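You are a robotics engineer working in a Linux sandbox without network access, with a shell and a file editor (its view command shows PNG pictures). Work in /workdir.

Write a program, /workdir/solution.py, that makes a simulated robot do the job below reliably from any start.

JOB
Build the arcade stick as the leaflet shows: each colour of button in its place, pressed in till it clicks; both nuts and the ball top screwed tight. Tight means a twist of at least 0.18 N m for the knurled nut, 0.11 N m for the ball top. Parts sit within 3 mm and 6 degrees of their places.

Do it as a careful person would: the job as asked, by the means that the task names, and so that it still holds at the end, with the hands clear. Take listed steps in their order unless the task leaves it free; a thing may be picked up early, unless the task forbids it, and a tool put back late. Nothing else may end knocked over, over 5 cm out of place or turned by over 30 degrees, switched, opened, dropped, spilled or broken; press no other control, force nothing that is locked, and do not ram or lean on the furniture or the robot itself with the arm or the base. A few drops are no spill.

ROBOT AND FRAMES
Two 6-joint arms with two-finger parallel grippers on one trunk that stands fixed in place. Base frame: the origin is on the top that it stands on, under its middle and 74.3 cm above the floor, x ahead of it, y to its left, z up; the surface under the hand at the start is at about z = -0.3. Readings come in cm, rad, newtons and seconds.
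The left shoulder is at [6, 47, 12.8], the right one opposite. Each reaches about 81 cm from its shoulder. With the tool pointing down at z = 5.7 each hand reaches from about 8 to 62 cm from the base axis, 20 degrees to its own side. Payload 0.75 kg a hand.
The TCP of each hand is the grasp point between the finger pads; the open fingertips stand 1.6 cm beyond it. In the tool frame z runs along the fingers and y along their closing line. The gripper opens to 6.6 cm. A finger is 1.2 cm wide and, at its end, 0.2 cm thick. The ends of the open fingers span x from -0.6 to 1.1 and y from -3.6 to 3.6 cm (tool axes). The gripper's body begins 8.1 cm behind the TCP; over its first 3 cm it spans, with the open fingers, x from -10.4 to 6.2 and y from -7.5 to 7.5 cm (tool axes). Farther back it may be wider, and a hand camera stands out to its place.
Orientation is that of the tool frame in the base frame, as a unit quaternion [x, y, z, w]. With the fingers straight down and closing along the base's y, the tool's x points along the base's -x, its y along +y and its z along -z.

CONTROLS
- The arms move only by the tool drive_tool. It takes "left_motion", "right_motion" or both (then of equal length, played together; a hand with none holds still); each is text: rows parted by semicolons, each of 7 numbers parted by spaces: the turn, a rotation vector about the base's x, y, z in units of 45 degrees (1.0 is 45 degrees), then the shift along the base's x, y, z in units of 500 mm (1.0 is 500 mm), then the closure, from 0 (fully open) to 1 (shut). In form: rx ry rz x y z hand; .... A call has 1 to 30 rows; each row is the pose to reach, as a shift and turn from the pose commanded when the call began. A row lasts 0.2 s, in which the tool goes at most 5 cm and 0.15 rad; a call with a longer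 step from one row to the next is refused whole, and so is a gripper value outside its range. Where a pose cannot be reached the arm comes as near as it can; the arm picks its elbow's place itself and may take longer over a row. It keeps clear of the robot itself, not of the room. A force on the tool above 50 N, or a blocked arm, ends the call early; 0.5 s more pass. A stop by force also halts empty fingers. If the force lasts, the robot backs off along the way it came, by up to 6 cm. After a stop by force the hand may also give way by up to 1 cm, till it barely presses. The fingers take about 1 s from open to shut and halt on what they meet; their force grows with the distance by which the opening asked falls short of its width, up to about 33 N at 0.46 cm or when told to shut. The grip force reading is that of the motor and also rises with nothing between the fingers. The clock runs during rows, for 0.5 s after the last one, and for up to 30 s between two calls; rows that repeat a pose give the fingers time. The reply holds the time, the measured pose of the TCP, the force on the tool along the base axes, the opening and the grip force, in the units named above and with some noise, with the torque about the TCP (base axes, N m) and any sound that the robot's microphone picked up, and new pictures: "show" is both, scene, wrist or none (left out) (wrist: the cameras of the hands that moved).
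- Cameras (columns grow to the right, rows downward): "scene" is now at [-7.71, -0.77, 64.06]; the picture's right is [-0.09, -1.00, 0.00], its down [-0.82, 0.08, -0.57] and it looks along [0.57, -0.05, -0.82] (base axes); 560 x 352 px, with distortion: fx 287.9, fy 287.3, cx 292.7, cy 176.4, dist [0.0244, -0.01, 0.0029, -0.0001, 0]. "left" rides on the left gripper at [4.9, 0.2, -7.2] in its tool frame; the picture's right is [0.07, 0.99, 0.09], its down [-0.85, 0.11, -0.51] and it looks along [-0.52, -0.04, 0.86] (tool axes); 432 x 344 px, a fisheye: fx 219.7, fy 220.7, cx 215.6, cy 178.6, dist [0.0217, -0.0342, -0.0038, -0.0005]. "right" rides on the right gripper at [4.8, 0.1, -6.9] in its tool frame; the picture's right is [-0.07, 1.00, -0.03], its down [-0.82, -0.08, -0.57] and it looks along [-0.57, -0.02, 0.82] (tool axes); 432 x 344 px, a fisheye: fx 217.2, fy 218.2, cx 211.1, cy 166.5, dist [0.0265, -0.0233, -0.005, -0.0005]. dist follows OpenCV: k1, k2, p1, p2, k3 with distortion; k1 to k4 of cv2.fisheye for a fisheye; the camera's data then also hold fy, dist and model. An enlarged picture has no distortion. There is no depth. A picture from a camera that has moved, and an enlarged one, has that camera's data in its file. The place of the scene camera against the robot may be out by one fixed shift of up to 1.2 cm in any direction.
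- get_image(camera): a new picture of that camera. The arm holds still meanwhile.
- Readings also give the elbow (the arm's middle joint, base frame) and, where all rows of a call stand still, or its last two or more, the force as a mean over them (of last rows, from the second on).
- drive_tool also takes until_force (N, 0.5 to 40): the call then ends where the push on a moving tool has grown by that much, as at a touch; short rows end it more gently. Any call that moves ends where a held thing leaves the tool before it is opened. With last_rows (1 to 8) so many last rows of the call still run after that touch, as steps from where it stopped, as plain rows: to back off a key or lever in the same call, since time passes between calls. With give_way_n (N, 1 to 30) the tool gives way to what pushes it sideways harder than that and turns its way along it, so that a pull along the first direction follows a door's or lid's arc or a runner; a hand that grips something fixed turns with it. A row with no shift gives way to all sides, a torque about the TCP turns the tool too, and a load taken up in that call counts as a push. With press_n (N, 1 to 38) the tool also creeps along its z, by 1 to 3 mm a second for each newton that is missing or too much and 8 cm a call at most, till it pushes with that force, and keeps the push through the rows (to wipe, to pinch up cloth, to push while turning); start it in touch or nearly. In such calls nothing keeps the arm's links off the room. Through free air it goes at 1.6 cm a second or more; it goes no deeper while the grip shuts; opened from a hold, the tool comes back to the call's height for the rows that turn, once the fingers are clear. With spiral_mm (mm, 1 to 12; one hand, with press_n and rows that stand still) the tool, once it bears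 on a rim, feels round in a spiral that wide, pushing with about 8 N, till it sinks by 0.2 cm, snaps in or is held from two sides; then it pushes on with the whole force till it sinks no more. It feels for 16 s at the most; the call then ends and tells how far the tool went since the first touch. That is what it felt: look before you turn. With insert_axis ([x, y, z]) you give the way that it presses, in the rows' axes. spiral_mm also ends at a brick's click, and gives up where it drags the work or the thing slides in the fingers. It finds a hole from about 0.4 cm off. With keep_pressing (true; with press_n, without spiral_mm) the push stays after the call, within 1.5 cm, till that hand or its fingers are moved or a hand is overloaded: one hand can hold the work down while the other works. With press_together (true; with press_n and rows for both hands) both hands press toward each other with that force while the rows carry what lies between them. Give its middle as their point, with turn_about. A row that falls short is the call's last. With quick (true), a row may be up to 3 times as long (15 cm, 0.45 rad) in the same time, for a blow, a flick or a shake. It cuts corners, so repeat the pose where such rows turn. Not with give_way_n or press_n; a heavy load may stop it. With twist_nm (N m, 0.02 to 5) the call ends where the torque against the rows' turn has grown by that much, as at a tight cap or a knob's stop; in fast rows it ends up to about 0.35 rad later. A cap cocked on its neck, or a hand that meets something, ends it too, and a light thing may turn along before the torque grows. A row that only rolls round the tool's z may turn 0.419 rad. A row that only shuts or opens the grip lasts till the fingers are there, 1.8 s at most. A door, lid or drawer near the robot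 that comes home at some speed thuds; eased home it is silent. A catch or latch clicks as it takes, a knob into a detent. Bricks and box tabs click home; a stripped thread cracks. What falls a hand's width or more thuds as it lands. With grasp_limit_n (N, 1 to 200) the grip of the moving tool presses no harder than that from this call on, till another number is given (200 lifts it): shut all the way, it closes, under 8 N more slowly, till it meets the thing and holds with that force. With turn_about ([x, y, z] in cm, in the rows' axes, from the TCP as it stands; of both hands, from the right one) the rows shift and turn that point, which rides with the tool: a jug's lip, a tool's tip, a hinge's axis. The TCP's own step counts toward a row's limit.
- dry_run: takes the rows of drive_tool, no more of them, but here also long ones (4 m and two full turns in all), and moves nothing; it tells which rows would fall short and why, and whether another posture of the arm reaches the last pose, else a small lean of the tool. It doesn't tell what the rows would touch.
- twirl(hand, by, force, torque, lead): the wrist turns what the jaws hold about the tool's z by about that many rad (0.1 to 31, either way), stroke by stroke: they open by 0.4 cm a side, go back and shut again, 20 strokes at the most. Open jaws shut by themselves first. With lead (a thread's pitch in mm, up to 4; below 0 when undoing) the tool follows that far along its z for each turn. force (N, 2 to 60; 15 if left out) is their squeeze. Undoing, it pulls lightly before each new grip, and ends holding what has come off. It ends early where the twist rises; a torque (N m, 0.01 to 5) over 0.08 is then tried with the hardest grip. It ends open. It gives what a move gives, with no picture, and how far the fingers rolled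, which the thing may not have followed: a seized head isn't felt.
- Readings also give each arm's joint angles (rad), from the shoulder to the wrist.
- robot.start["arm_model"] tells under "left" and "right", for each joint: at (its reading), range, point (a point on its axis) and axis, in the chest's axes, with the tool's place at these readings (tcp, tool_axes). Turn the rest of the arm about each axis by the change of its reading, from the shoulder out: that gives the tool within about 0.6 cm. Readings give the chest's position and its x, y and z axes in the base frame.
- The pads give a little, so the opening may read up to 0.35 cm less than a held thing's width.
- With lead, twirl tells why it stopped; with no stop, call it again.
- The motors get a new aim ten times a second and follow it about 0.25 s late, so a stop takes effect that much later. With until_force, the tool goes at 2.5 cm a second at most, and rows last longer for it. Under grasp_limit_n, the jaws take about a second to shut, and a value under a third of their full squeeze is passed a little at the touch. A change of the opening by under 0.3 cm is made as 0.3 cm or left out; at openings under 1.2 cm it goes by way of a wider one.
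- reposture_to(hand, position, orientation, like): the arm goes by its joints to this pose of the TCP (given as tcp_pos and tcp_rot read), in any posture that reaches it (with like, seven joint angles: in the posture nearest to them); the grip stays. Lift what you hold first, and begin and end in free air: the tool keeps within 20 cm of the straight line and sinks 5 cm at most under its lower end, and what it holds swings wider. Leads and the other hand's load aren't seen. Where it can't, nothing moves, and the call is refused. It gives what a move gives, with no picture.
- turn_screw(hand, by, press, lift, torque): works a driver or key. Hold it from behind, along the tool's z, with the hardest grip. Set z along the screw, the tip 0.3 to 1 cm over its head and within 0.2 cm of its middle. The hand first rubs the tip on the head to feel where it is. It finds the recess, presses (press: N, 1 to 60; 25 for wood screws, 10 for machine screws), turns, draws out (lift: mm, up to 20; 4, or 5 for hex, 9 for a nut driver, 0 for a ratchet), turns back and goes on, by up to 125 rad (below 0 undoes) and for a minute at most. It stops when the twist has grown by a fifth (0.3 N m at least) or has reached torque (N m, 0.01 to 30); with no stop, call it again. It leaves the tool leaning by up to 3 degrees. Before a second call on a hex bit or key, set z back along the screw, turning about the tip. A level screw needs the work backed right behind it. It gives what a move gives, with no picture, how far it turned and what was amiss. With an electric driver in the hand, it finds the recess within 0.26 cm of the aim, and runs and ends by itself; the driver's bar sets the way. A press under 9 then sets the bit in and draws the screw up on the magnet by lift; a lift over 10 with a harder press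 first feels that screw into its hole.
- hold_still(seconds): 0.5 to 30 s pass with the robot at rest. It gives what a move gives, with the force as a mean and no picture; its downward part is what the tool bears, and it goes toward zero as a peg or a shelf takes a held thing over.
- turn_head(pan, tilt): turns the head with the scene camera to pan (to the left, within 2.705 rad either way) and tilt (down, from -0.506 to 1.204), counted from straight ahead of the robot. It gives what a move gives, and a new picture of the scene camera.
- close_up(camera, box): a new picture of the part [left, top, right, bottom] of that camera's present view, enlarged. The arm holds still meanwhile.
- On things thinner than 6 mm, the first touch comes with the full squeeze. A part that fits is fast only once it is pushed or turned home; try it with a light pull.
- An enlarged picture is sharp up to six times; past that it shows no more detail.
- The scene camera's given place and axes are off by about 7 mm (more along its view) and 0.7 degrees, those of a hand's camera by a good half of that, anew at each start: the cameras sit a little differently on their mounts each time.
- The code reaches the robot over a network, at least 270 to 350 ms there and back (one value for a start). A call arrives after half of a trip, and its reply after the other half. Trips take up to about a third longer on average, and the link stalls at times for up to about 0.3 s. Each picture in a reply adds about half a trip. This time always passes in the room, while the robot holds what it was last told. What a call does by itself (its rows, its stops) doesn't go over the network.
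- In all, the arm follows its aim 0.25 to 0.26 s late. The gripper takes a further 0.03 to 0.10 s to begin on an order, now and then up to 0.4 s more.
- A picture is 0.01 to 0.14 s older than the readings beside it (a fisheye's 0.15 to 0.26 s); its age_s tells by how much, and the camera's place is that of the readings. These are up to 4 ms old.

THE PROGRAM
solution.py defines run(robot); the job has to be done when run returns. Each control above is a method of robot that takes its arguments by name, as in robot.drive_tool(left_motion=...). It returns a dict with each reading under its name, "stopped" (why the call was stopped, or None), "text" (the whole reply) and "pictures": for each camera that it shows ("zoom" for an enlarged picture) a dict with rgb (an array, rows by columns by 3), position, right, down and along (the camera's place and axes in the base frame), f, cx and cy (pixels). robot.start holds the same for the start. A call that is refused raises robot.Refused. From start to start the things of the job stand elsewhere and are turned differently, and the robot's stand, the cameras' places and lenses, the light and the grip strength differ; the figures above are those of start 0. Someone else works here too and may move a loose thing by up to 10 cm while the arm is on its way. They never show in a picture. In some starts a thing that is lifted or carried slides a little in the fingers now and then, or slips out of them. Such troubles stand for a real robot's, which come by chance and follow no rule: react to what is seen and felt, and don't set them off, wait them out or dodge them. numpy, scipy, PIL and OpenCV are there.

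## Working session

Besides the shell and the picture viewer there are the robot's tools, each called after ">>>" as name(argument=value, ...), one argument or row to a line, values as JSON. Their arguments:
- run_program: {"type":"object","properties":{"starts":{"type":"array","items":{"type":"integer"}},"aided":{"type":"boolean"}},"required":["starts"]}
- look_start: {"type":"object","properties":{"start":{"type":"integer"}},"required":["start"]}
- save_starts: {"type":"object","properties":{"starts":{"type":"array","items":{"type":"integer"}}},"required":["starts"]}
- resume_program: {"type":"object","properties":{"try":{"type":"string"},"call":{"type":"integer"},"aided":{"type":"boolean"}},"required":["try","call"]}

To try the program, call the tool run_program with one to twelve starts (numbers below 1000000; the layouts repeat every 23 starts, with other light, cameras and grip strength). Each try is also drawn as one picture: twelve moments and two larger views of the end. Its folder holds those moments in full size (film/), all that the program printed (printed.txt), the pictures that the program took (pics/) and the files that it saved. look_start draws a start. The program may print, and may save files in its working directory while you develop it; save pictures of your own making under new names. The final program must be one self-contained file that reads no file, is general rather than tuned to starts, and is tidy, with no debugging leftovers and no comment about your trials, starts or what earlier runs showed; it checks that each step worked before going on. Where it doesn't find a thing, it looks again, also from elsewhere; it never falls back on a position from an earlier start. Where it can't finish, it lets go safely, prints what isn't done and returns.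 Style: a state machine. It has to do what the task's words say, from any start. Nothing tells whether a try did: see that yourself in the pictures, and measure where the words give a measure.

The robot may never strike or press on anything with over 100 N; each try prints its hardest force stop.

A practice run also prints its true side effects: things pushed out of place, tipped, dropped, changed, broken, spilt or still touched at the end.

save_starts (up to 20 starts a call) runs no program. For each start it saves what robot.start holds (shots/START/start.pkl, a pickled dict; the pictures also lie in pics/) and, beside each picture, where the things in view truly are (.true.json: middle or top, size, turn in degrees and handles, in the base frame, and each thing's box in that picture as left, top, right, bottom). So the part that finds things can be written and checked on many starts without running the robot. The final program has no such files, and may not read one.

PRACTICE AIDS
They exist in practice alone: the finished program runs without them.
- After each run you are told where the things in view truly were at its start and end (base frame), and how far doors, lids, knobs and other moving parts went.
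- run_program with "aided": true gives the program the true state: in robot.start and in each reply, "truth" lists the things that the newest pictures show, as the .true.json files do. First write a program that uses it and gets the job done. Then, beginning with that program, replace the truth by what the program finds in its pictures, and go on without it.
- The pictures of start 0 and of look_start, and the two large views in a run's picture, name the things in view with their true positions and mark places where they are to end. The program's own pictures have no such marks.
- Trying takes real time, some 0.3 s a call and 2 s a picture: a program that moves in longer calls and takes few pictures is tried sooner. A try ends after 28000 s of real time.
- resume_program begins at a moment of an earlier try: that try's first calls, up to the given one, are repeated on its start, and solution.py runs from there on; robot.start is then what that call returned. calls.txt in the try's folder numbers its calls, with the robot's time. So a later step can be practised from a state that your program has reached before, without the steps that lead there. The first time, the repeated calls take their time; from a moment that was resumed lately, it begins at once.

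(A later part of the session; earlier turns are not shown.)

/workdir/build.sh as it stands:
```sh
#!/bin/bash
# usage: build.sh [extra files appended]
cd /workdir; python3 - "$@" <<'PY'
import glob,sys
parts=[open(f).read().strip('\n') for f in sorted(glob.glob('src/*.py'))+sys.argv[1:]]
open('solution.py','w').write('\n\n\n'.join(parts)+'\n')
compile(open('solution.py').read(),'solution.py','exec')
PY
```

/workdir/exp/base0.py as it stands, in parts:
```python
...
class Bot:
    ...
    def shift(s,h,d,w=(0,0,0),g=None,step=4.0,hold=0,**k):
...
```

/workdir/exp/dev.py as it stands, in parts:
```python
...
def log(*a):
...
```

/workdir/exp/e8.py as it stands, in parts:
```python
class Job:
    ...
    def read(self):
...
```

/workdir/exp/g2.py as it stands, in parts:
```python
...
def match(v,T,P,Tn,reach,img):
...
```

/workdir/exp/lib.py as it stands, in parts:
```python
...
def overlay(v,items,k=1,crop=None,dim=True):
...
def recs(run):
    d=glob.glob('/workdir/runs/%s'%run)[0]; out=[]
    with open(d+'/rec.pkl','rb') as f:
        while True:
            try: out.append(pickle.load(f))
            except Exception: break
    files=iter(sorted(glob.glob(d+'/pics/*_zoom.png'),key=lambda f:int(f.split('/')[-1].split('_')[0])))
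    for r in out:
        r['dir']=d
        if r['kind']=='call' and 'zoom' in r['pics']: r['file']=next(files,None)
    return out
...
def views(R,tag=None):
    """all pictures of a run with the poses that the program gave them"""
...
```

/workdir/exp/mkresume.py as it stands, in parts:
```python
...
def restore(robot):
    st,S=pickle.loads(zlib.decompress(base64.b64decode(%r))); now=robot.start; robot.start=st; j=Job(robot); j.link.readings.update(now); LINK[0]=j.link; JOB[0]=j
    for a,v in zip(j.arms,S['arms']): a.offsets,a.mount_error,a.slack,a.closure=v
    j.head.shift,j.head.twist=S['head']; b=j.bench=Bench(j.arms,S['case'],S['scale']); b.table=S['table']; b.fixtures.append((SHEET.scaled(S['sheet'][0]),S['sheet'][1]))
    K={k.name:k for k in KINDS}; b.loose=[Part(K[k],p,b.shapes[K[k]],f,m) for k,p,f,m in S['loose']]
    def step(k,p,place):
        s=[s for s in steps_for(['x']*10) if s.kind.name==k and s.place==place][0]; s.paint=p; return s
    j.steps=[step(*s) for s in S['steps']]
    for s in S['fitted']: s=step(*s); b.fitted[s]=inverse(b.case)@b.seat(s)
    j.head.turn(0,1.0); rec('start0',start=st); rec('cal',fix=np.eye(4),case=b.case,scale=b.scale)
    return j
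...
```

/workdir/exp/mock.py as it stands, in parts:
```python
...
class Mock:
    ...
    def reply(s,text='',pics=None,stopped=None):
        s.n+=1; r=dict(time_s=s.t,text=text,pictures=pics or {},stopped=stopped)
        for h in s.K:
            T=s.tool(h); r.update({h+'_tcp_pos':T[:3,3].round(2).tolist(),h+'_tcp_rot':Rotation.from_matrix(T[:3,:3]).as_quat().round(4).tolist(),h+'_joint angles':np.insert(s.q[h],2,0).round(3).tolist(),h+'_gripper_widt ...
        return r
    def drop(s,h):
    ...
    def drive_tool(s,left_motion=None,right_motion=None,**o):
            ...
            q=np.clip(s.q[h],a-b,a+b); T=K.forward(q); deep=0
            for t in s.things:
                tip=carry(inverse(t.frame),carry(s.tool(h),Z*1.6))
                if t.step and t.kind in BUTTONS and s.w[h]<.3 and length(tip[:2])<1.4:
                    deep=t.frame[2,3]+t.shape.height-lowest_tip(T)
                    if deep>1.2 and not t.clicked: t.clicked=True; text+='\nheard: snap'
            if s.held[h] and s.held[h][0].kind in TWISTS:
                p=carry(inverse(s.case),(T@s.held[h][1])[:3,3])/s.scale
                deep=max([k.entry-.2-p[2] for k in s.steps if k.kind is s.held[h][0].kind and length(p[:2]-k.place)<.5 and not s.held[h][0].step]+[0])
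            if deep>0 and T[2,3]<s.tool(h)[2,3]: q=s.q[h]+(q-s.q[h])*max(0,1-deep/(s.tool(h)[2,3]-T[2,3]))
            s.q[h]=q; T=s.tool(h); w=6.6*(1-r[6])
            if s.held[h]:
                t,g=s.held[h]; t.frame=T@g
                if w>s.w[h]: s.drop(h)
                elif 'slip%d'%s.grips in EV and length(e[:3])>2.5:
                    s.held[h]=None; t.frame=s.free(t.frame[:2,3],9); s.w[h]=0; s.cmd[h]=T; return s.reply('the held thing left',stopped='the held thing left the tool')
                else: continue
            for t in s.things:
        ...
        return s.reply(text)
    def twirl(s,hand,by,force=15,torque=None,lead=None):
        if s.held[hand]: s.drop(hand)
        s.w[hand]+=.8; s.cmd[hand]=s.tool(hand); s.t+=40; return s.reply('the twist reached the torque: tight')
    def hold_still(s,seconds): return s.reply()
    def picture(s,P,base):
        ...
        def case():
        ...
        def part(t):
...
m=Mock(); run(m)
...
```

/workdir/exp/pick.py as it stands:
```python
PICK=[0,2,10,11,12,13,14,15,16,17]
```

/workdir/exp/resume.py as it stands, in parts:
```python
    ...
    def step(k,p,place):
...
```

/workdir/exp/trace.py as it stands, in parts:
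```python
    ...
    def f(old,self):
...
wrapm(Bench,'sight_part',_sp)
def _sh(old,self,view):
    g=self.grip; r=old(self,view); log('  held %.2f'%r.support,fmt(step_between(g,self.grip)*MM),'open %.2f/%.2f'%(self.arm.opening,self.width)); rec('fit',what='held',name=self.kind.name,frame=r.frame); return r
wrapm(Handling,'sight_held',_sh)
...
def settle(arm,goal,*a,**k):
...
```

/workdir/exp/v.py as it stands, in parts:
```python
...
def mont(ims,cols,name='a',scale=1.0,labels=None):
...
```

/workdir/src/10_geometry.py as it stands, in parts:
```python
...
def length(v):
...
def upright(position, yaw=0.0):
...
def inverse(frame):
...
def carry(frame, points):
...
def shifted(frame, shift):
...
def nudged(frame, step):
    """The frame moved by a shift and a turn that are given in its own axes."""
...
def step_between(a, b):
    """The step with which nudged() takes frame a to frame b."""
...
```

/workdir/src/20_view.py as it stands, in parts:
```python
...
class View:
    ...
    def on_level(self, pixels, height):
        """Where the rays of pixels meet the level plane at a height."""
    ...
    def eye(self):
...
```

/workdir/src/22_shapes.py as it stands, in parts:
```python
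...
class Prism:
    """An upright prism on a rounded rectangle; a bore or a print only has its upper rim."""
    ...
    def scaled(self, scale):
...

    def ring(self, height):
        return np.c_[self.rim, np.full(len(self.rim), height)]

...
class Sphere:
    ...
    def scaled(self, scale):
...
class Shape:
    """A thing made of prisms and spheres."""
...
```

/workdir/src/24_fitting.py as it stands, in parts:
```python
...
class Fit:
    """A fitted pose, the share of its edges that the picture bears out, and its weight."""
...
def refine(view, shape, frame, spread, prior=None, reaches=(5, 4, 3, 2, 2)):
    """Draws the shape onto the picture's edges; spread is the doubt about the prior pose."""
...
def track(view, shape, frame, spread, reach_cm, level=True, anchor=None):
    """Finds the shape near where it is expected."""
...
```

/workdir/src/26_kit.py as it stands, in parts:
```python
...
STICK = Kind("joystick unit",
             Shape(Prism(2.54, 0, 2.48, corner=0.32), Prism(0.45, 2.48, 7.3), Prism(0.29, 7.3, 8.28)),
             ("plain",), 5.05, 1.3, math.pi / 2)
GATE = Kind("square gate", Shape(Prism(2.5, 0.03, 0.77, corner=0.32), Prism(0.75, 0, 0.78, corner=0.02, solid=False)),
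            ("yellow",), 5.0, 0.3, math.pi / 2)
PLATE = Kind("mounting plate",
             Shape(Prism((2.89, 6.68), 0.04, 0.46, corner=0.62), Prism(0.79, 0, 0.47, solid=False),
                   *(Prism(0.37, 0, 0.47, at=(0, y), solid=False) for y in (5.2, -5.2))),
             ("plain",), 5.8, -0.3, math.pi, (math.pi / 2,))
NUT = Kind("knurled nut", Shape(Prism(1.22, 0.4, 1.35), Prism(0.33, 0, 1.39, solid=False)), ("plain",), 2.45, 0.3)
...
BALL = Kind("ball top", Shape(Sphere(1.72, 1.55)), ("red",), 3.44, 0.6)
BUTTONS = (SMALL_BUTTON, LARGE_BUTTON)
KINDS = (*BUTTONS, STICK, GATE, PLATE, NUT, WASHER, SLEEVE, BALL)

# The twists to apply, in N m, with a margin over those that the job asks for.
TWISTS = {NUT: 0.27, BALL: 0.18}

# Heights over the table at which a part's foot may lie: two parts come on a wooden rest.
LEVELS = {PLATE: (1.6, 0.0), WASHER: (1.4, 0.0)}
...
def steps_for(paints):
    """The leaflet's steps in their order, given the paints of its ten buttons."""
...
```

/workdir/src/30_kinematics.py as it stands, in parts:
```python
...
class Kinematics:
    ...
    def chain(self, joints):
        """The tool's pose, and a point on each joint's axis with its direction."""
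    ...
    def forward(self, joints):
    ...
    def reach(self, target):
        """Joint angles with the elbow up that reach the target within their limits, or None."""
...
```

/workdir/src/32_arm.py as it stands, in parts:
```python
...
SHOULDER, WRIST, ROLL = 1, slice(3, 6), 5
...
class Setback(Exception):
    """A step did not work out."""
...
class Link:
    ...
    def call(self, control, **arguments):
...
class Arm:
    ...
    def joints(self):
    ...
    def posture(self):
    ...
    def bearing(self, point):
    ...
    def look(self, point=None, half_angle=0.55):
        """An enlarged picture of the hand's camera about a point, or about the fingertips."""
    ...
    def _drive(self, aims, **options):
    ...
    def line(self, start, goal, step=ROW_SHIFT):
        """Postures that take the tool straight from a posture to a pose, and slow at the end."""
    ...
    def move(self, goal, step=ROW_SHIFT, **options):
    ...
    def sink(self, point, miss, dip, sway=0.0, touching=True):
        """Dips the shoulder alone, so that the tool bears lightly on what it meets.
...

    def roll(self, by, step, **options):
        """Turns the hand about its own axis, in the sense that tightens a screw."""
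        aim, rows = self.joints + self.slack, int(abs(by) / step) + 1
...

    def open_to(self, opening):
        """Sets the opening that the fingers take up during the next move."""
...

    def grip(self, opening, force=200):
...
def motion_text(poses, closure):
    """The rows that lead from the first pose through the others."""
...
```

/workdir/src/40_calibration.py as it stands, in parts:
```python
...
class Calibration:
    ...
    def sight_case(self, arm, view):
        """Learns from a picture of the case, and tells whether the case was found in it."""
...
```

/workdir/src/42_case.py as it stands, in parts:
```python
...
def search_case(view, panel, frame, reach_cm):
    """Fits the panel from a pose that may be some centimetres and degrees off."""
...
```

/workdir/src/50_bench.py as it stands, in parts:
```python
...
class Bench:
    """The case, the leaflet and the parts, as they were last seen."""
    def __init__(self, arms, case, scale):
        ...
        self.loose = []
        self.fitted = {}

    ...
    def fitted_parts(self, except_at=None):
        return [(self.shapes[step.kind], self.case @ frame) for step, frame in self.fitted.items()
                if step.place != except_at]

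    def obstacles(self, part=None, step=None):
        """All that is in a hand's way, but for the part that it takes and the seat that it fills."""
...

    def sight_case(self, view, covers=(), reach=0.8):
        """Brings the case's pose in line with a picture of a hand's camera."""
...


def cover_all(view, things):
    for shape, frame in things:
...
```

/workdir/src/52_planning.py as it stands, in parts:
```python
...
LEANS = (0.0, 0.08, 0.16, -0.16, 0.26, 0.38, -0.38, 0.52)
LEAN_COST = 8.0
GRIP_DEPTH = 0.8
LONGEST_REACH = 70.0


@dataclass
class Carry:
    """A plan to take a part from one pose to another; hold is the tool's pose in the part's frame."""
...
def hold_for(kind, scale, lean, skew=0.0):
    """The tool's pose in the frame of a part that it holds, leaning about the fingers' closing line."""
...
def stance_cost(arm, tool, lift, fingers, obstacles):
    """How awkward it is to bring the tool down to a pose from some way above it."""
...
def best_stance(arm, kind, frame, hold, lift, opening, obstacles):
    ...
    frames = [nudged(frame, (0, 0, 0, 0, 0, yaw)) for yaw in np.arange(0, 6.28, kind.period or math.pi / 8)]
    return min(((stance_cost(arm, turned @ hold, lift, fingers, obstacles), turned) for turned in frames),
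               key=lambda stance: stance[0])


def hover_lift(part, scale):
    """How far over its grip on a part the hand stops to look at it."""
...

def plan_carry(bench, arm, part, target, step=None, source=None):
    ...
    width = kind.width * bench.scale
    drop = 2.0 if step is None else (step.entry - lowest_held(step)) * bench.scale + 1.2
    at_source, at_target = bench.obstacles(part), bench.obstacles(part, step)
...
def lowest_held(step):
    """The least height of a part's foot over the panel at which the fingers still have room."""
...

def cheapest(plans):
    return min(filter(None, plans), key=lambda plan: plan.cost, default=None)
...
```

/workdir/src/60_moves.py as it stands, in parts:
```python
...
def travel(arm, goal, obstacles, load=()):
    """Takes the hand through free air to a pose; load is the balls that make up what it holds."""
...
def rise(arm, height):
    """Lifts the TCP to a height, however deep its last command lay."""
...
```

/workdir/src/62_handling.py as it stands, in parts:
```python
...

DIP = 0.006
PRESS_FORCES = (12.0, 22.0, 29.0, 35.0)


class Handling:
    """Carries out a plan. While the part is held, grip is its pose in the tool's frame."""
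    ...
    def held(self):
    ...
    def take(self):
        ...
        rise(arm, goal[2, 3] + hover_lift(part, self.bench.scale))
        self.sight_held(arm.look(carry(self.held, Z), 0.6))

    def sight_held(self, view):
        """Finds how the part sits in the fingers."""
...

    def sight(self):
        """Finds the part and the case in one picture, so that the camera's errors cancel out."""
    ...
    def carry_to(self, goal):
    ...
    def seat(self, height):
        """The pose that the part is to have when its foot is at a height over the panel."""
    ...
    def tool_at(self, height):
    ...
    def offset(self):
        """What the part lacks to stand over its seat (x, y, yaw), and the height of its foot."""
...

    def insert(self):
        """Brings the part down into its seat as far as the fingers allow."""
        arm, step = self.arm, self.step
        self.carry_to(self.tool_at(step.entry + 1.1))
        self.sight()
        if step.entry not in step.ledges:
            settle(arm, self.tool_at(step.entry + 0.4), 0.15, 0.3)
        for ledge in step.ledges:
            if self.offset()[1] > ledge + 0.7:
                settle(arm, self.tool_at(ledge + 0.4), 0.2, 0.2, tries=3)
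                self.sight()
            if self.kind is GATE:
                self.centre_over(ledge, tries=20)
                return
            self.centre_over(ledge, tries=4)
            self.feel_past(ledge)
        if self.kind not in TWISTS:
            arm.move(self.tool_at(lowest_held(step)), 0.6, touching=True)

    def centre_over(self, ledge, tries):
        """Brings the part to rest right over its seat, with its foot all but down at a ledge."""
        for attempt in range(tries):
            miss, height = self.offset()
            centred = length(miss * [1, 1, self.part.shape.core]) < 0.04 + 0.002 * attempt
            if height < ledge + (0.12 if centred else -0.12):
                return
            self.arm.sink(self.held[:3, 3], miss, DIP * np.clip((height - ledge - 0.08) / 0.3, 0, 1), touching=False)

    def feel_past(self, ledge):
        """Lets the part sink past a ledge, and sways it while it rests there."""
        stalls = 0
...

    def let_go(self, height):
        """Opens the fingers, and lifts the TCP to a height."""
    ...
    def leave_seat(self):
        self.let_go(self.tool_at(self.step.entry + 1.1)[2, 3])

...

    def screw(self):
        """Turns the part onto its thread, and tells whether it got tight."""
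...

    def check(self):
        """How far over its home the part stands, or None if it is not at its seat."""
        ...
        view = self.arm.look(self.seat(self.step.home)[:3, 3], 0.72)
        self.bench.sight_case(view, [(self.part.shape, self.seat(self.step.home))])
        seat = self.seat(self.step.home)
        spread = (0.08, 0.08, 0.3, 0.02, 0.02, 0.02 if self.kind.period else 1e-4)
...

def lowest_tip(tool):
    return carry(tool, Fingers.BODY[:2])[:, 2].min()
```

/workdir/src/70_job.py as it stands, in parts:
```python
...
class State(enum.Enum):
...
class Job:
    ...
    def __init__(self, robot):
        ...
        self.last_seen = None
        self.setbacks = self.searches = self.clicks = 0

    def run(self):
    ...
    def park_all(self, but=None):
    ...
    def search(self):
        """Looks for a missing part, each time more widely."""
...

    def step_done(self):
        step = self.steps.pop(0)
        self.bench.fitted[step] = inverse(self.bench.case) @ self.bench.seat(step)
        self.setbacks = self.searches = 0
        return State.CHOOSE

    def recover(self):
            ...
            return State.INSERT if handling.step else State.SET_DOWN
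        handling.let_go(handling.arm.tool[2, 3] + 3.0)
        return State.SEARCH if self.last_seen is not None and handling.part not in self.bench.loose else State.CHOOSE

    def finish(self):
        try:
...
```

```bash
cd /workdir/exp && grep -n "held" ../runs/015_start3/log.txt | head -6 | cut -c1-40; grep "held" ../runs/015_start12/log.txt | sed -n 4,6p | cut -c1-40; A=$(grep "held" ../runs/015_start3/log.txt | sed -n 4,6p | awk '{print $1}' | paste -sd,); B=$(grep "held" ../runs/015_start12/log.txt | sed -n 4,6p | awk '{print $1}' | paste -sd,); cat > Q.py <<'E'
"""Q.py run:n,n -> crops about the held/hover fit"""
from lib import *
ims=[]
for arg in sys.argv[1:]:
    run,ns=arg.split(':'); R=recs(run); sc=[r['scale'] for r in R if r['kind'] in('cal','snap')][0]; ns=[int(n) for n in ns.split(',')]
    for v in views([r for r in R if r['n'] in ns or r['kind']=='cal']):
        it=[([k for k in KINDS if k.name==r['name']][0].shape.scaled(sc),r['frame']) for r in R if r['kind']=='fit' and r['n']==v.n and r['name']!='case']
        im=overlay(v,it,k=3,dim=False,crop=int(os.environ.get('S',330))); cv2.putText(im,'%s:%d'%(run[4:],v.n),(4,14),0,.45,(255,255,0),1); ims.append(im)
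mont(ims,int(os.environ.get('C',3)),'a')
E
python3 Q.py 015_start3:$A 015_start12:$B
```

```text
7: 105  212.2   held 0.66 [2.2 0.2 -2.3 
8: 107  218.7   held 0.73 [-1.3 0.0 0.8 
12: 111  224.4   held 0.68 [1.4 -0.2 -0.
28: 133  266.0   held 0.59 [3.0 0.3 -0.7
29: 135  272.5   held 0.72 [-2.8 -0.1 1.
33: 139  278.4   held 0.66 [1.7 -0.0 -0.
 135  265.1   held 0.67 [1.5 0.8 -1.1 0.
 137  270.8   held 0.71 [-2.8 0.5 -2.0 1
 140  275.1   held 0.74 [2.2 -0.3 -0.9 -
```

View /workdir/pics/a.png

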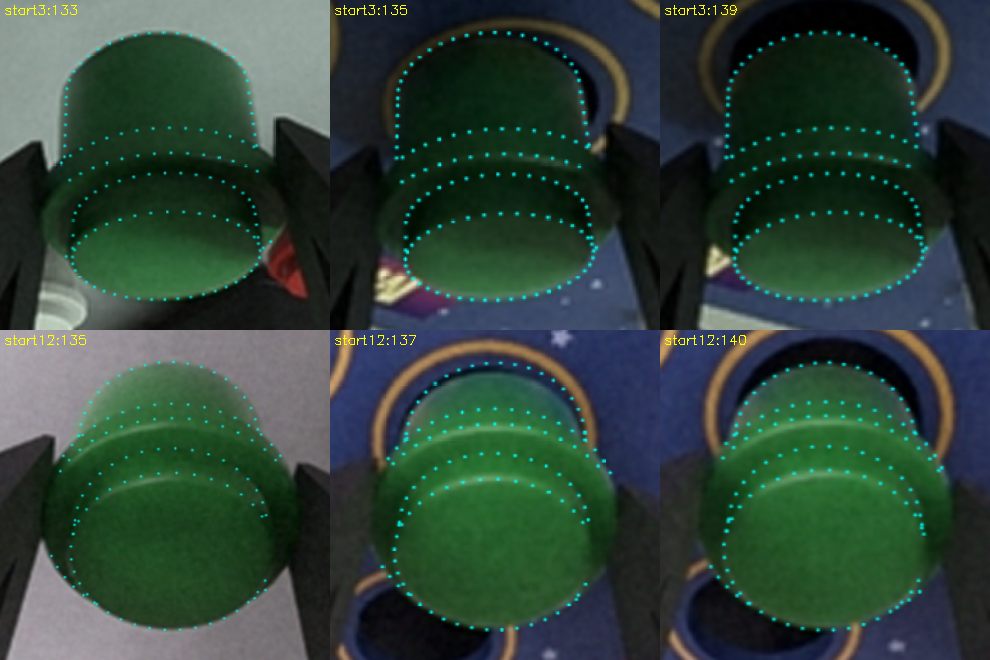

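```bash
cd /workdir; grep -h -i "dry" runs/*/log.txt | cut -c1-420 | awk 'NR%9==1' | head -8; cat exp/e9.py | head -30; cat src/42_case.py | sed -n 30,60p
```

```text
   1  424.1 dry -0.75 12 .XXXXXX .XXXXXX .XX.XXX
   1  424.1 dry -3 11 ..XX... .......
def run(robot):
    link=Link(robot); LINK[0]=link; a=Arm(link,'left'); rng=np.random.default_rng(1); K=a.chain
    rec('start',model=robot.start['arm_model'],chest=robot.start['chest position'])
    def raw(aims,tag):
        q0=a.joints; aim0=q0+a.slack
        r=a._send([K.forward(x) for x in [aim0]+list(aims)]); a.slack=aims[-1]-a.joints
        rec(tag,q0=q0,q1=a.joints,aim0=aim0,aim1=aims[-1],rows=len(aims),w=np.r_[a.force,a._read('moment')])
        if r['stopped']: a.slack=np.zeros(6)
    a.grip(0)
    for x,lean in((56,0),(42,0)):
        R=turn(-Y*lean)@DOWN
        for rep in range(9):
            row=(.015,.03,.08)[rep%3]; TAG[0]=str(row)
            a.move(pose([x,48,12],R)); a.move(pose([x,48,9.5],R),1.5)
            for i in range(4):
                q=a.joints; T,J=K.jacobian(q); dq=np.zeros(6)
                if i==3: d=np.array([0,0,-.4]); dq=np.linalg.solve(J,np.r_[d,0,0,0])
                else: d=np.r_[rng.normal(0,.09,2),0]; dq[3:5]=np.linalg.solve(J[:2,3:5],d[:2]); dq[5]=-J[5,3]*dq[3]/J[5,5]
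                aim0=q+a.slack; aim=np.where(np.abs(dq)>.0007,q+dq+np.sign(dq)*a.dead_band(q),aim0)
                n=int(length(step_between(K.forward(aim0),K.forward(aim))[:3])/row)+1
                raw([aim0+(aim-aim0)*(j+1)/n for j in range(n)]+[aim,aim],'raw')
                rec('trim',i=i,d=d,dq=dq,got=a.joints-q,e=a.told[:3,3]-T[:3,3]-d,s0=aim0-q,rows=n)
                b=a.dead_band(q); a.slack=np.where(np.abs(a.joints-q)>.001,np.sign(a.joints-q)*b,np.clip(a.slack,-b,b))
    KP=np.array([150,110,240,100,60,30.])
    for x,lean in((56,0),(40,0),(60,.3)):
        R=turn(-Y*lean)@DOWN; a.move(pose([x,48,7],R)); z=5
        while z>-3:
            a.move(pose([x,48,z],R),1.0)
            if a.told[2,3]>z+.35: break
            z-=.5
        match = cv2.matchTemplate(blue.astype(np.float32), panel.astype(np.float32), cv2.TM_CCOEFF_NORMED)
        _, merit, _, (column, row) = cv2.minMaxLoc(match)
        if merit > best[0]:
            best = (merit, upright(plane[row + 44, column + 44], yaw), scale)
    return best[1:]


def search_case(view, panel, frame, reach_cm):
    """Fits the panel from a pose that may be some centimetres and degrees off."""
    anchor = X * 4.0
    starts = []
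    for yaw, farther in itertools.product((-0.06, -0.03, 0, 0.03, 0.06), (-0.04, 0, 0.04)):
        turned = shifted(nudged(frame, (0, 0, 0, 0, 0, yaw)), (carry(frame, anchor) - view.eye) * farther)
        for merit, shift in best_shifts(view, panel, turned, reach_cm, keep=2):
            point = carry(turned, anchor)
            swung = turn_between(point - view.eye, view.rays(view.project(point) + shift))
            starts.append((merit, pose(view.eye, swung) @ shifted(turned, -view.eye)))
    starts.sort(key=lambda start: -start[0])
    best = Fit(frame, 0.0, 0, np.zeros((6, 6)))
    for _, start in starts[:6]:
        fit = refine(view, panel, start, LOOSE, reaches=(12, 10, 8, 6, 5, 4, 3, 2, 2))
        best = max(best, fit, key=lambda fit: fit.support)
        if best.support > 0.85:
            break
    return best
```

```bash
cd /workdir && cat > exp/ed.py <<'E'
def rep(p,old,new):
    p='/workdir/'+p; s=open(p).read(); assert s.count(old)==1,(p,old,s.count(old)); open(p,'w').write(s.replace(old,new))
def span(p,a,b,new):
    p='/workdir/'+p; s=open(p).read(); i=s.index(a); j=s.index(b,i+1) if b else len(s); open(p,'w').write(s[:i]+new+s[j:])
E
python3 - <<'E'
import sys; sys.path.insert(0,'exp')
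from ed import *
span('src/32_arm.py','    def roll(self','    def open_to(','''    def roll(self, by, step, bearing_on=False, **options):
        """Turns the hand about its axis in the sense that tightens. The other joints rest, or bear on."""
        aim, rows = self.joints, int(abs(by) / step) + 1
        aim += self.slack * (1 if bearing_on else np.eye(6)[ROLL])
        shares = np.minimum(np.arange(rows + 3) / rows, 1)
        self._drive([aim - np.eye(6)[ROLL] * by * share for share in shares], **options)

    def admits(self, posture):
        """Whether the arm can take a posture without meeting the robot's body."""
        poses = [self.chain.forward(aim) for aim in (self.joints + self.slack, posture - self.offsets)]
        reply = self.link.call("dry_run", **{f"{self.side}_motion": motion_text(poses, self.closure)})
        return "robot's body" not in reply["text"]

''')
span('src/26_kit.py','# The twists to apply','# Heights over the table','''# The twists that count as tight, in N m.
TWISTS = {NUT: 0.18, BALL: 0.11}

''')
span('src/52_planning.py','    return min(((stance_cost(arm, turned','def hover_lift','''    stances = sorted(((stance_cost(arm, turned @ hold, lift, fingers, obstacles), turned) for turned in frames),
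                     key=lambda stance: stance[0])
    cramped = min(length((frame[:3, 3] - body)[:2]) for body in (arm.chain.shoulder, 0)) < CRAMPED_WITHIN
    for cost, turned in stances[:3]:
        if cost < math.inf and (not cramped or arm.admits(arm.chain.reach(turned @ hold) + DRAWN_IN)):
            return cost, turned
    return math.inf, None


''')
rep('src/52_planning.py','LONGEST_REACH = 70.0\n','''LONGEST_REACH = 70.0
# This near to the robot's body a stance is tried out first, with the arm drawn in a little for a margin.
CRAMPED_WITHIN = 24.0
DRAWN_IN = np.array([0, 0, 0.05, 0, 0, 0])
''')
rep('src/52_planning.py','def cheapest(plans):','''def plan_turning(bench, arm, step):
    """The angle of the strokes in which an arm can screw a part, and the tool's pose where they begin."""
    foot = bench.seat(step)[:3, 3]
    lift = bench.shapes[step.kind].height - step.kind.tips * bench.scale + 1.0
    for lean in np.arange(0, max(LEANS), 0.02):
        tool = upright(foot, arm.bearing(foot)) @ hold_for(step.kind, bench.scale, lean)
        if arm.chain.reach(shifted(tool, Z * lift)) is not None:
            stroke = FULL_STROKE if lean < HARMLESS_LEAN else 2 * math.asin(HARMLESS_LEAN / lean)
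            return stroke, nudged(tool, (0, 0, 0, 0, 0, -stroke / 2)), lift
    return 0.0, None, lift


def cheapest(plans):''')
rep('src/52_planning.py','GRIP_DEPTH = 0.8\n','''GRIP_DEPTH = 0.8
# After three quarters of a turn the fingers close across their last line, and so centre the hand both ways.
FULL_STROKE = 1.5 * math.pi
HARMLESS_LEAN = 0.09
''')
span('src/62_handling.py','    def sight_held(self','    def sight(self','''    def sight_held(self, view, trust=0.15):
        """Finds how the part sits in the fingers; trust is the start that the known grip has over a new one."""
        if not self.holding:
            raise Setback(f"the {self.kind.name} has left the fingers")
        shape, twist = self.part.shape, 0.01 if self.kind.period else 1e-4
        kept = refine(view, shape, self.held, (0.01, 0.01, 0.01, 0.002, 0.002, twist / 5), reaches=(2, 2))
        fit = track(view, shape, self.held, (0.2, 0.1, 0.15, 0.015, 0.02, twist), 0.6, level=False)
        if fit.support < kept.support + trust * (1 - kept.support) / 0.4:
            fit = kept
        self.grip = inverse(self.arm.tool) @ fit.frame
        return fit

''')
rep('src/62_handling.py','self.sight_held(arm.look(carry(self.held, Z), 0.6))','self.sight_held(arm.look(carry(self.held, Z), 0.6), trust=0)')
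rep('src/62_handling.py','self.carry_to(self.tool_at(step.entry + 1.1))','self.carry_to(self.tool_at(step.entry + HOVER))')
rep('src/62_handling.py','self.let_go(self.tool_at(self.step.entry + 1.1)[2, 3])','self.let_go(self.tool_at(self.step.entry + HOVER)[2, 3])')
rep('src/52_planning.py','(step.entry - lowest_held(step)) * bench.scale + 1.2','(step.entry + HOVER - lowest_held(step)) * bench.scale + 0.1')
rep('src/52_planning.py','LONGEST_REACH = 70.0\n','LONGEST_REACH = 70.0\nHOVER = 1.3\n')
rep('src/62_handling.py','''        if self.kind not in TWISTS:
            arm.move(self.tool_at(lowest_held(step)), 0.6, touching=True)
''','''        if self.kind in TWISTS:
            self.catch_thread()
        else:
            arm.move(self.tool_at(lowest_held(step)), 0.6, touching=True)
''')
rep('src/62_handling.py','    def let_go(self','''    def catch_thread(self):
        """Lets the part sink onto its thread, and turns it till it holds."""
        for _ in range(5):
            height = self.offset()[1]
            self.arm.sink(self.held[:3, 3], np.zeros(3), 1.3 * DIP)
            if self.offset()[1] > height - 0.08:
                break
        self.arm.roll(min(1.5, self.arm.joints[ROLL] + 2.9), 0.2, bearing_on=True)

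    def let_go(self''')
span('src/62_handling.py','    def screw(self','    def check(self','')
rep('src/62_handling.py','def lowest_tip(tool):','''class Screwing:
    """Turns a part that stands on its thread down and tight."""

    def __init__(self, bench, arm, step):
        self.bench, self.arm, self.step = bench, arm, step
        self.width = step.kind.width * bench.scale
        self.stroke, self.start, self.lift = plan_turning(bench, arm, step)
        self.wanted = TWISTS[step.kind] + TWIST_MARGIN

    def run(self):
        """Tells whether the part got tight."""
        arm, over = self.arm, shifted(self.start, Z * self.lift)
        arm.open_to(self.width + 1.0)
        travel(arm, over, self.bench.obstacles())
        known = self.bench.seat(self.step)
        self.bench.sight_case(arm.look(known[:3, 3], 0.72))
        self.start = shifted(self.start, (self.bench.seat(self.step) - known)[:3, 3])
        seated, twist = False, 0.0
        for _ in range(int(MOST_TURN / self.stroke)):
            self.take_hold()
            if seated:
                twist = self.tighten()
                seated = twist > SEATING_TWIST
            else:
                seated = self.spin()
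            self.feel_middle()
            arm.grip(self.width + 0.8)
            if twist >= self.wanted:
                break
            arm.roll(arm.posture[ROLL] - self.stroke / 2, 0.4)
        rise(arm, over[2, 3])
        return twist >= self.wanted

    def take_hold(self):
        settle(self.arm, self.start, 0.13, 0.2, tries=4)
        self.arm.grip(0)
        if abs(self.arm.opening + 0.15 - self.width) > 0.4:
            raise Setback(f"the fingers did not close on the {self.step}")
        self.feel_middle()

    def feel_middle(self):
        """Learns from the fingers where the part's axis lies along their closing line."""
        across = self.arm.tool[:3, 1] * [1, 1, 0]
        self.start = shifted(self.start, across * (carry(self.arm.tool - self.start, Z) @ across))

    def spin(self):
        """Makes one stroke, and tells whether the part came down on its seat."""
        try:
            self.arm.roll(self.stroke, 0.3, twist_nm=SEATING_TWIST)
        except Stopped:
            return True
        return False

    def tighten(self):
        """Turns on in small steps, and returns the greatest twist that the part held out against."""
        twists = [0.0, 0.0]
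        for _ in range(10):
            self.arm.roll(0.06, 0.03)
            twists.append(self.arm.twist)
            if min(twists[-2:]) >= self.wanted:
                break
        return max(map(min, twists, twists[1:]))


def lowest_tip(tool):''')
rep('src/62_handling.py','DIP = 0.006\n','''DIP = 0.006
SEATING_TWIST = 0.16
TWIST_MARGIN = 0.11  # the wrist's friction and noise show in the reading
MOST_TURN = 70.0
''')
span('src/70_job.py','    def insert(self','    def step_done(','''    def insert(self):
        clicks = self.link.clicks
        self.handling.insert()
        self.handling.leave_seat()
        self.fastened = self.handling.kind in BUTTONS and self.link.clicks > clicks
        return State.CHECK

    def check(self):
        height = self.handling.check()
        if self.handling.kind in BUTTONS and not self.fastened:
            return State.PRESS
        if self.handling.kind in TWISTS and not self.fastened:
            return State.SCREW
        return self.step_done()

    def press(self):
        self.handling.press()
        self.fastened = True
        return State.CHECK

    def screw(self):
        screwing = max((Screwing(self.bench, arm, self.steps[0]) for arm in (self.handling.arm, *self.arms)),
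                       key=lambda screwing: screwing.stroke)
        self.park_all(but=screwing.arm)
        self.handling.arm = screwing.arm
        screwing.run()
        self.fastened = True
        return State.CHECK

''')
rep('src/70_job.py','''        self.setbacks = self.searches = self.clicks = 0
''','''        self.setbacks = self.searches = 0
        self.fastened = False
''')
rep('src/70_job.py','''        handling.let_go(handling.arm.tool[2, 3] + 3.0)
''','''        handling.let_go(handling.arm.tool[2, 3] + 3.0)
        if self.failed in (State.CHECK, State.SCREW, State.PRESS):
            return State.CHECK
''')
rep('exp/mock.py','''    def twirl(s,hand,by,force=15,torque=None,lead=None):
        if s.held[hand]: s.drop(hand)
        s.w[hand]+=.8; s.cmd[hand]=s.tool(hand); s.t+=40; return s.reply('the twist reached the torque: tight')
''','''    def dry_run(s,**k): return s.reply('fine')
''')
rep('exp/mock.py','''            s.q[h]=q; T=s.tool(h); w=6.6*(1-r[6])
''','''            dq=s.q[h][5]-q[5]; s.q[h]=q; T=s.tool(h); w=6.6*(1-r[6]); s.M=0
            if s.held[h] and s.held[h][0].kind in TWISTS and s.held[h][0].step:
                t=s.held[h][0]; t.turned=getattr(t,'turned',0)+dq; s.M=max(0,t.turned-12)*.8
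                if s.M>o.get('twist_nm',9): s.cmd[h]=T; return s.reply('torque grew',stopped='torque')
''')
rep('exp/mock.py',"h+'_moment':[0,0,0]","h+'_moment':[0,0,getattr(s,'M',0)]")
E
./build.sh exp/dev.py exp/trace.py exp/pick.py && time python3 exp/mock.py 6 && grep -E "SETBACK|CRASH|CHECK|dry" /tmp/mock/6/log.txt | cut -c1-100 | uniq -f2 | tail -32
```

```text
CRASH
MOCK 6 calls 79 time 117 seated 0 clicked 0
  79  117.1 CRASH n f
real	0m49.012s
user	0m48.877s
sys	0m0.355s
```

```bash
cd /workdir && tail -12 /tmp/mock/6/log.txt | cut -c1-200
```

```text
  File "/workdir/solution.py", line 2080, in grasp
    handling.take()
    ~~~~~~~~~~~~~^^
  File "/workdir/solution.py", line 1687, in take
    self.sight_held(arm.look(carry(self.held, Z), 0.6), trust=0)
    ~~~~~~~~~~~~~~~^^^^^^^^^^^^^^^^^^^^^^^^^^^^^^^^^^^^^^^^^^^^^
  File "/workdir/solution.py", line 2192, in <lambda>
    old=getattr(cls,name); setattr(cls,name,lambda self,*a,**k: fn(old,self,*a,**k))
                                                                ~~^^^^^^^^^^^^^^^^^
TypeError: _sh() got an unexpected keyword argument 'trust'

  79  117.1 real time 49
```

```bash
cd /workdir && python3 - <<'E'
import sys; sys.path.insert(0,'exp')
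from ed import *
rep('exp/trace.py','''def _sh(old,self,view):
    g=self.grip; r=old(self,view);''','''def _sh(old,self,view,**k):
    g=self.grip; r=old(self,view,**k);''')
rep('src/70_job.py','''        self.handling.leave_seat()
        self.fastened''','''        self.handling.leave_seat()
        self.bench.fitted.append(self.steps[0])
        self.fastened''')
rep('src/70_job.py','''        step = self.steps.pop(0)
        self.bench.fitted[step] = inverse(self.bench.case) @ self.bench.seat(step)
''','''        self.steps.pop(0)
''')
rep('src/50_bench.py','self.fitted = {}','self.fitted = []')
rep('src/50_bench.py','''        return [(self.shapes[step.kind], self.case @ frame) for step, frame in self.fitted.items()
                if step.place != except_at]''','''        return [(self.shapes[step.kind], self.seat(step)) for step in self.fitted if step.place != except_at]''')
rep('src/62_handling.py','''        self.bench.sight_case(view, [(self.part.shape, self.seat(self.step.home))])
        seat''','''        self.bench.sight_case(view)
        seat''')
rep('exp/mkresume.py',"    for s in S['fitted']: s=step(*s); b.fitted[s]=inverse(b.case)@b.seat(s)","    b.fitted=[step(*s) for s in S['fitted']]")
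E
./build.sh exp/dev.py exp/trace.py exp/pick.py && (python3 exp/mock.py 6 & python3 exp/mock.py 10; wait) && for n in 6 10; do grep -E "SETBACK|CRASH|CHECK|dry" /tmp/mock/$n/log.txt | cut -c1-40 | uniq -f2 | tr -s ' ' | tr '\n' ';'; tail -5 /tmp/mock/$n/log.txt | cut -c1-160; done
```

```text
INSERT: the case is not where it was
INSERT: the case is not where it was
INSERT: the case is not where it was
INSERT: the case is not where it was
INSERT: the case is not where it was
INSERT: the case is not where it was
INSERT: the case is not where it was
Not done: knurled nut, knurled nut, dust washer, shaft sleeve, ball top
MOCK 10 calls 242 time 448 seated 5 clicked 2
INSERT: the knurled nut catches on its way in
SCREW: the case is not where it was
SCREW: the case is not where it was
SCREW: the case is not where it was
SCREW: the case is not where it was
SCREW: the case is not where it was
SCREW: the case is not where it was
Not done: knurled nut, knurled nut, dust washer, shaft sleeve, ball top
MOCK 6 calls 285 time 533 seated 5 clicked 2
 91 139.4 CHECK 0.21 panel z 4.59 ; 98 152.4 CHECK 0.20 panel z 4.59 ; 117 190.2 CHECK 0.03 panel z 4.58 ; 124 203.2 CHECK 0.37 panel z 4.58 ; 125 203.2 >> dry_run ['fine']; 146 250.8 CHECK 0.04 panel z 4.59 ; 164 286.3 CHECK 0.12 panel z 4.58 ; 185 328.5 CHECK 0.03 panel z 4.59 ; 186 328.5 >> dry_run ['fine']; 224 393.2 SETBACK insert the knurled n; 251 462.4 CHECK None panel z 4.59 ; 254 474.4 SETBACK screw the case is no; 258 480.5 CHECK None panel z 4.65 ; 260 485.0 SETBACK screw the case is no; 264 491.1 CHECK None panel z 4.69 ; 266 495.8 SETBACK screw the case is no; 270 501.9 CHECK None panel z 4.68 ; 272 506.4 SETBACK screw the case is no; 276 512.5 CHECK None panel z 4.68 ; 278 517.0 SETBACK screw the case is no; 282 523.1 CHECK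 None panel z 4.66 ; 284 527.6 SETBACK screw the case is no; 278  517.0 SETBACK screw the case is not where it was
 282  523.1   case 1.00 107 [0.0 0.1 -0.2 -0.0 0.1 0.0]
 282  523.1   CHECK None panel z 4.66 
 284  527.6 SETBACK screw the case is not where it was
 285  532.9 real time 65
 77 107.2 >> dry_run ['fine']; 99 151.5 CHECK 0.17 panel z 5.17 ; 106 164.5 CHECK 0.24 panel z 5.16 ; 126 204.4 CHECK 0.15 panel z 5.16 ; 133 217.4 CHECK 0.32 panel z 5.15 ; 134 217.4 >> dry_run ['fine']; 156 266.2 CHECK 0.04 panel z 5.17 ; 157 266.2 >> dry_run ['fine']; 193 339.1 CHECK 0.10 panel z 5.17 ; 214 382.9 CHECK 0.03 panel z 5.19 ; 223 403.7 SETBACK insert the case is n; 238  435.9   held 0.98 [0.0 -0.1 0.0 0.0 0.0 -0.0] open 2.44/2.65
 238  435.9 SETBACK insert the case is not where it was
 241  442.5   held 0.98 [0.0 0.0 0.0 -0.0 0.0 -0.0] open 2.44/2.65
 241  442.5 SETBACK insert the case is not where it was
 242  448.2 real time 65
```

```bash
cd /workdir && python3 - <<'E'
import sys; sys.path.insert(0,'exp')
from ed import *
span('src/50_bench.py','    def sight_case(self','def cover_all','''    def landmarks(self):
        """The panel, with the studs, and with the shaft and the plate once they are in."""
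        pieces = [*self.panel.pieces, *self.studs.pieces]
        for step in self.fitted:
            if step.kind in (STICK, PLATE):
                foot = np.r_[step.place, step.home] * self.scale
                pieces += [piece.moved(foot) for piece in self.shapes[step.kind].solids if piece.top + foot[2] > 0]
        return Shape(*pieces)

    def sight_case(self, view, covers=(), reach=0.8):
        """Brings the case's pose in line with a picture of a hand's camera."""
        clear, landmarks = view.clear.copy(), self.landmarks()
        cover_all(view, [(self.shapes[step.kind], self.seat(step)) for step in self.fitted
                         if step.kind not in (STICK, GATE, PLATE)] + list(covers))
        fit = track(view, landmarks, self.case, (0.5, 0.5, 0.3, 0.005, 0.005, 0.02), reach,
                    anchor=carry(inverse(self.case), view.on_level(view.centre, self.case[2, 3])))
        if fit.support < 0.55:
            fit = search_case(view, landmarks, self.case, 4.0)
        view.clear = clear
        if fit.support < 0.55 or fit.count < 40:
            raise Setback("the case is not where it was")
        self.case = fit.frame
        return fit


''')
rep('src/22_shapes.py','    def ring(self, height):','''    def moved(self, shift):
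        return Prism(self.half, self.bottom + shift[2], self.top + shift[2], self.corner,
                     self.at + shift[:2], self.solid, self.stripe)

    def ring(self, height):''')
E
cd exp; cat > g23.py <<'E'
from lib import *
ims=[]
for run,ns in (('018_start12',[13]),('017_start12',[78]),('015_start3',None),('015_start6',None)):
    R=recs(run); S=[r for r in R if r['kind']=='snap' and r['steps'] and r['steps'][0][0]=='knurled nut'][0]
    ns=ns or [r['n'] for r in R if r['kind']=='fit' and r['what']=='case' and r['n']>S['n']][:1]
    for v in views([r for r in R if r['n'] in ns or r['kind']=='cal']):
        F=[r for r in R if r['kind']=='fit' and r['n']==v.n]; c=[r['frame'] for r in F if r['what']=='case'][0]
        b=Bench([],c,S['scale']); b.fitted=steps_for(['x']*10)[10:13]
        fit=b.sight_case(v,[(b.shapes[NUT],r['frame']) for r in F if r['what']=='held']); print(run,v.n,fit.support,fit.count,step_between(c,fit.frame)*[10,10,10,57,57,57])
        ims.append(overlay(v,[(b.landmarks(),fit.frame)],dim=False))
mont(ims,4,'a',.8)
E
python3 g23.py
```

```text
Traceback (most recent call last):
  File "/workdir/exp/g23.py", line 9, in <module>
    fit=b.sight_case(v,[(b.shapes[NUT],r['frame']) for r in F if r['what']=='held']); print(run,v.n,fit.support,fit.count,step_between(c,fit.frame)*[10,10,10,57,57,57])
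  File "/workdir/src/50_bench.py", line 81, in sight_case
    raise Setback("the case is not where it was")
lib.Setback: the case is not where it was
```

View /workdir/pics/a.png

```text
The path /workdir/pics/a.png does not exist. Please provide a valid path.
```

```bash
cd /workdir/exp; python3 - <<'E'
s=open('g23.py').read()
s=s.replace("        fit=b.sight_case(","        try: fit=b.sight_case(").replace("        ims.append","        except Setback: fit=Fit(c,0,0,None); print('fail')\n        ims.append")
open('g23.py','w').write(s)
E
python3 g23.py
```

```text
fail
fail
015_start3 260 0.8507912158966064 421 [-1.06  0.17  0.55 -0.25  0.07  0.24]
015_start6 209 0.7717891335487366 324 [-0.27  0.09  0.1  -0.18 -0.23 -0.19]
```

View /workdir/pics/a.png

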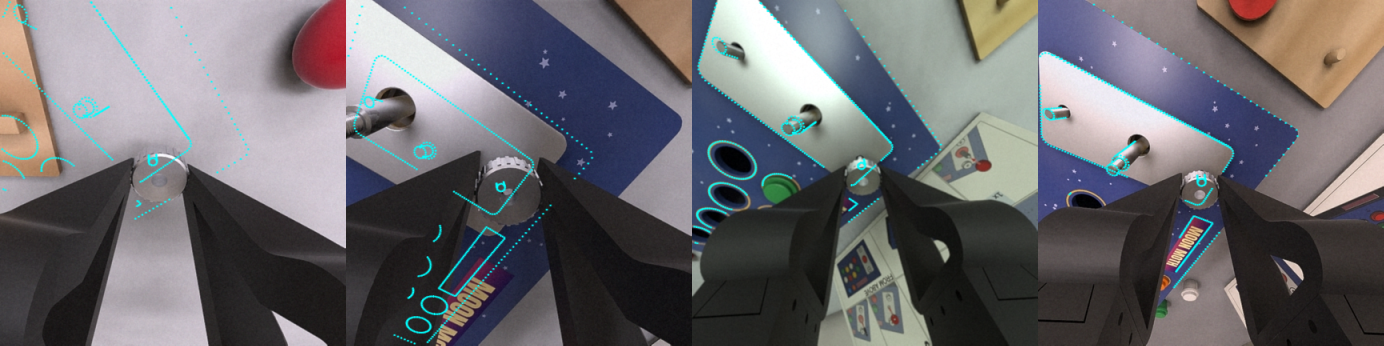

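```bash
cd /workdir && ls runs/018_start12/pics | head -5; python3 - <<'E'
import sys; sys.path.insert(0,'exp')
from ed import *
rep('src/50_bench.py','''        view.clear = clear
        if fit.support < 0.55 or fit.count < 40:
            raise Setback("the case is not where it was")
        self.case = fit.frame
''','''        if fit.support < 0.55 or fit.count < 40:
            raise Setback("the case is not where it was")
        self.case = refine(view, self.panel, fit.frame, (0.07, 0.07, 0.02, 0.001, 0.001, 0.008), reaches=(4, 3, 2)).frame
        view.clear = clear
''')
rep('exp/lib.py',"    files=iter(sorted(glob.glob(d+'/pics/*_zoom.png'),key=lambda f:int(f.split('/')[-1].split('_')[0])))","    files=sorted(glob.glob(d+'/pics/*_zoom.png'),key=lambda f:int(f.split('/')[-1].split('_')[0])); files=iter(files[-sum(r['kind']=='call' and 'zoom' in r['pics'] for r in out):])")
rep('exp/mock.py',"deep=max([k.entry-.2-p[2]","deep=max([k.entry-.7-p[2]")
E
./build.sh exp/dev.py exp/trace.py exp/pick.py && (python3 exp/mock.py 6 & python3 exp/mock.py 10; wait) && for n in 6 10; do grep -E "SETBACK|CRASH" /tmp/mock/$n/log.txt | cut -c1-60 | uniq -f2 | tr -s ' ' | tr '\n' ';'; tail -9 /tmp/mock/$n/log.txt | cut -c1-160; done
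```

```text
257_zoom.json
257_zoom.png
258_scene.json
258_scene.png
260_zoom.json
The arcade stick is built.
MOCK 6 calls 426 time 896 seated 10 clicked 2
The arcade stick is built.
MOCK 10 calls 402 time 896 seated 10 clicked 2
 415  868.7   >> drive_tool ['torque grew']
 415  868.7     roll 4.71 got 2.844 STOP M 0.21 lead -0 at [-0.2 -0.3 45.4] w 3.24 g 0
 417  876.7     roll -2.84 got -2.842  M 0.00 lead -2 at [-0.1 0.0 45.4] w 4.25 g 0
 418  878.2     settle 1 [0.1 0.2 0.2]
 420  882.0     roll 0.06 got 0.056  M 0.26 lead 2 at [-0.1 0.0 45.4] w 3.24 g 0
 421  884.3     roll 0.06 got 0.060  M 0.31 lead 2 at [-0.1 0.0 45.4] w 3.24 g 0
 425  890.4   case 1.00 373 [0.0 -0.0 -0.0 -0.0 -0.0 0.0]
 425  890.4   CHECK 0.00 panel z 4.56 
 426  895.5 real time 69
 391  868.0   >> drive_tool ['torque grew']
 391  868.0     roll 4.71 got 2.843 STOP M 0.21 lead -0 at [-0.2 -1.3 48.8] w 3.51 g 0
 393  876.0     roll -2.84 got -2.843  M 0.00 lead -1 at [-0.3 -1.1 48.8] w 4.52 g 0
 394  877.5     settle 1 [0.0 -0.1 0.7]
 396  881.3     roll 0.06 got 0.058  M 0.26 lead 2 at [-0.2 -1.1 49.4] w 3.51 g 0
 397  883.6     roll 0.06 got 0.060  M 0.31 lead 2 at [-0.2 -1.1 49.4] w 3.51 g 0
 401  889.9   case 1.00 351 [-0.0 -0.0 0.1 -0.0 -0.1 -0.0]
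 401  889.9   CHECK 0.00 panel z 5.14 
 402  895.6 real time 73
```

```bash
cd /workdir && ./build.sh exp/dev.py exp/trace.py && cat > exp/S.py <<'E'
"""S.py runprefix: one-line-per-problem summary"""
import sys,glob,re
for d in sorted(glob.glob('/workdir/runs/%s_*'%sys.argv[1]),key=lambda d:int(d.split('start')[1])):
    L=open(d+'/log.txt').read().split('\n'); out=[]; step=''; chk=[]
    for l in L:
        m=re.match(r' *(\d+) +([\d.]+) +(.*)',l)
        if not m: continue
        n,t,x=m.groups()
        if x.startswith('STEP'):
            step=re.sub(r' cost.*lean','',x[5:]).replace(' button','').replace('  ',' '); chk.append('-')
            if 'RELAY' in x: out.append(n+' RELAY')
        elif x.startswith('CHECK'): v=x.split()[1]; chk[-1]='N' if v=='None' else '%.0f'%(float(v)*10+.001)
        elif x.startswith(('SETBACK','CRASH')): out.append('%s [%s] %s'%(n,step,x[8:90]))
        elif x.startswith('>>') and not re.search(r"torque grew|dry_run|\['heard: (snap|click)[^']*'\]|close_up|turn_head",x): out.append(n+' '+x[14:110])
    print(d.split('/')[-1],'calls',n,'t',t,'chk',' '.join(chk).replace('-0','0'))
    for o in out[:int(sys.argv[2]) if len(sys.argv)>2 else 6]: print('    ',o)
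E
```

```text
(no output)
```

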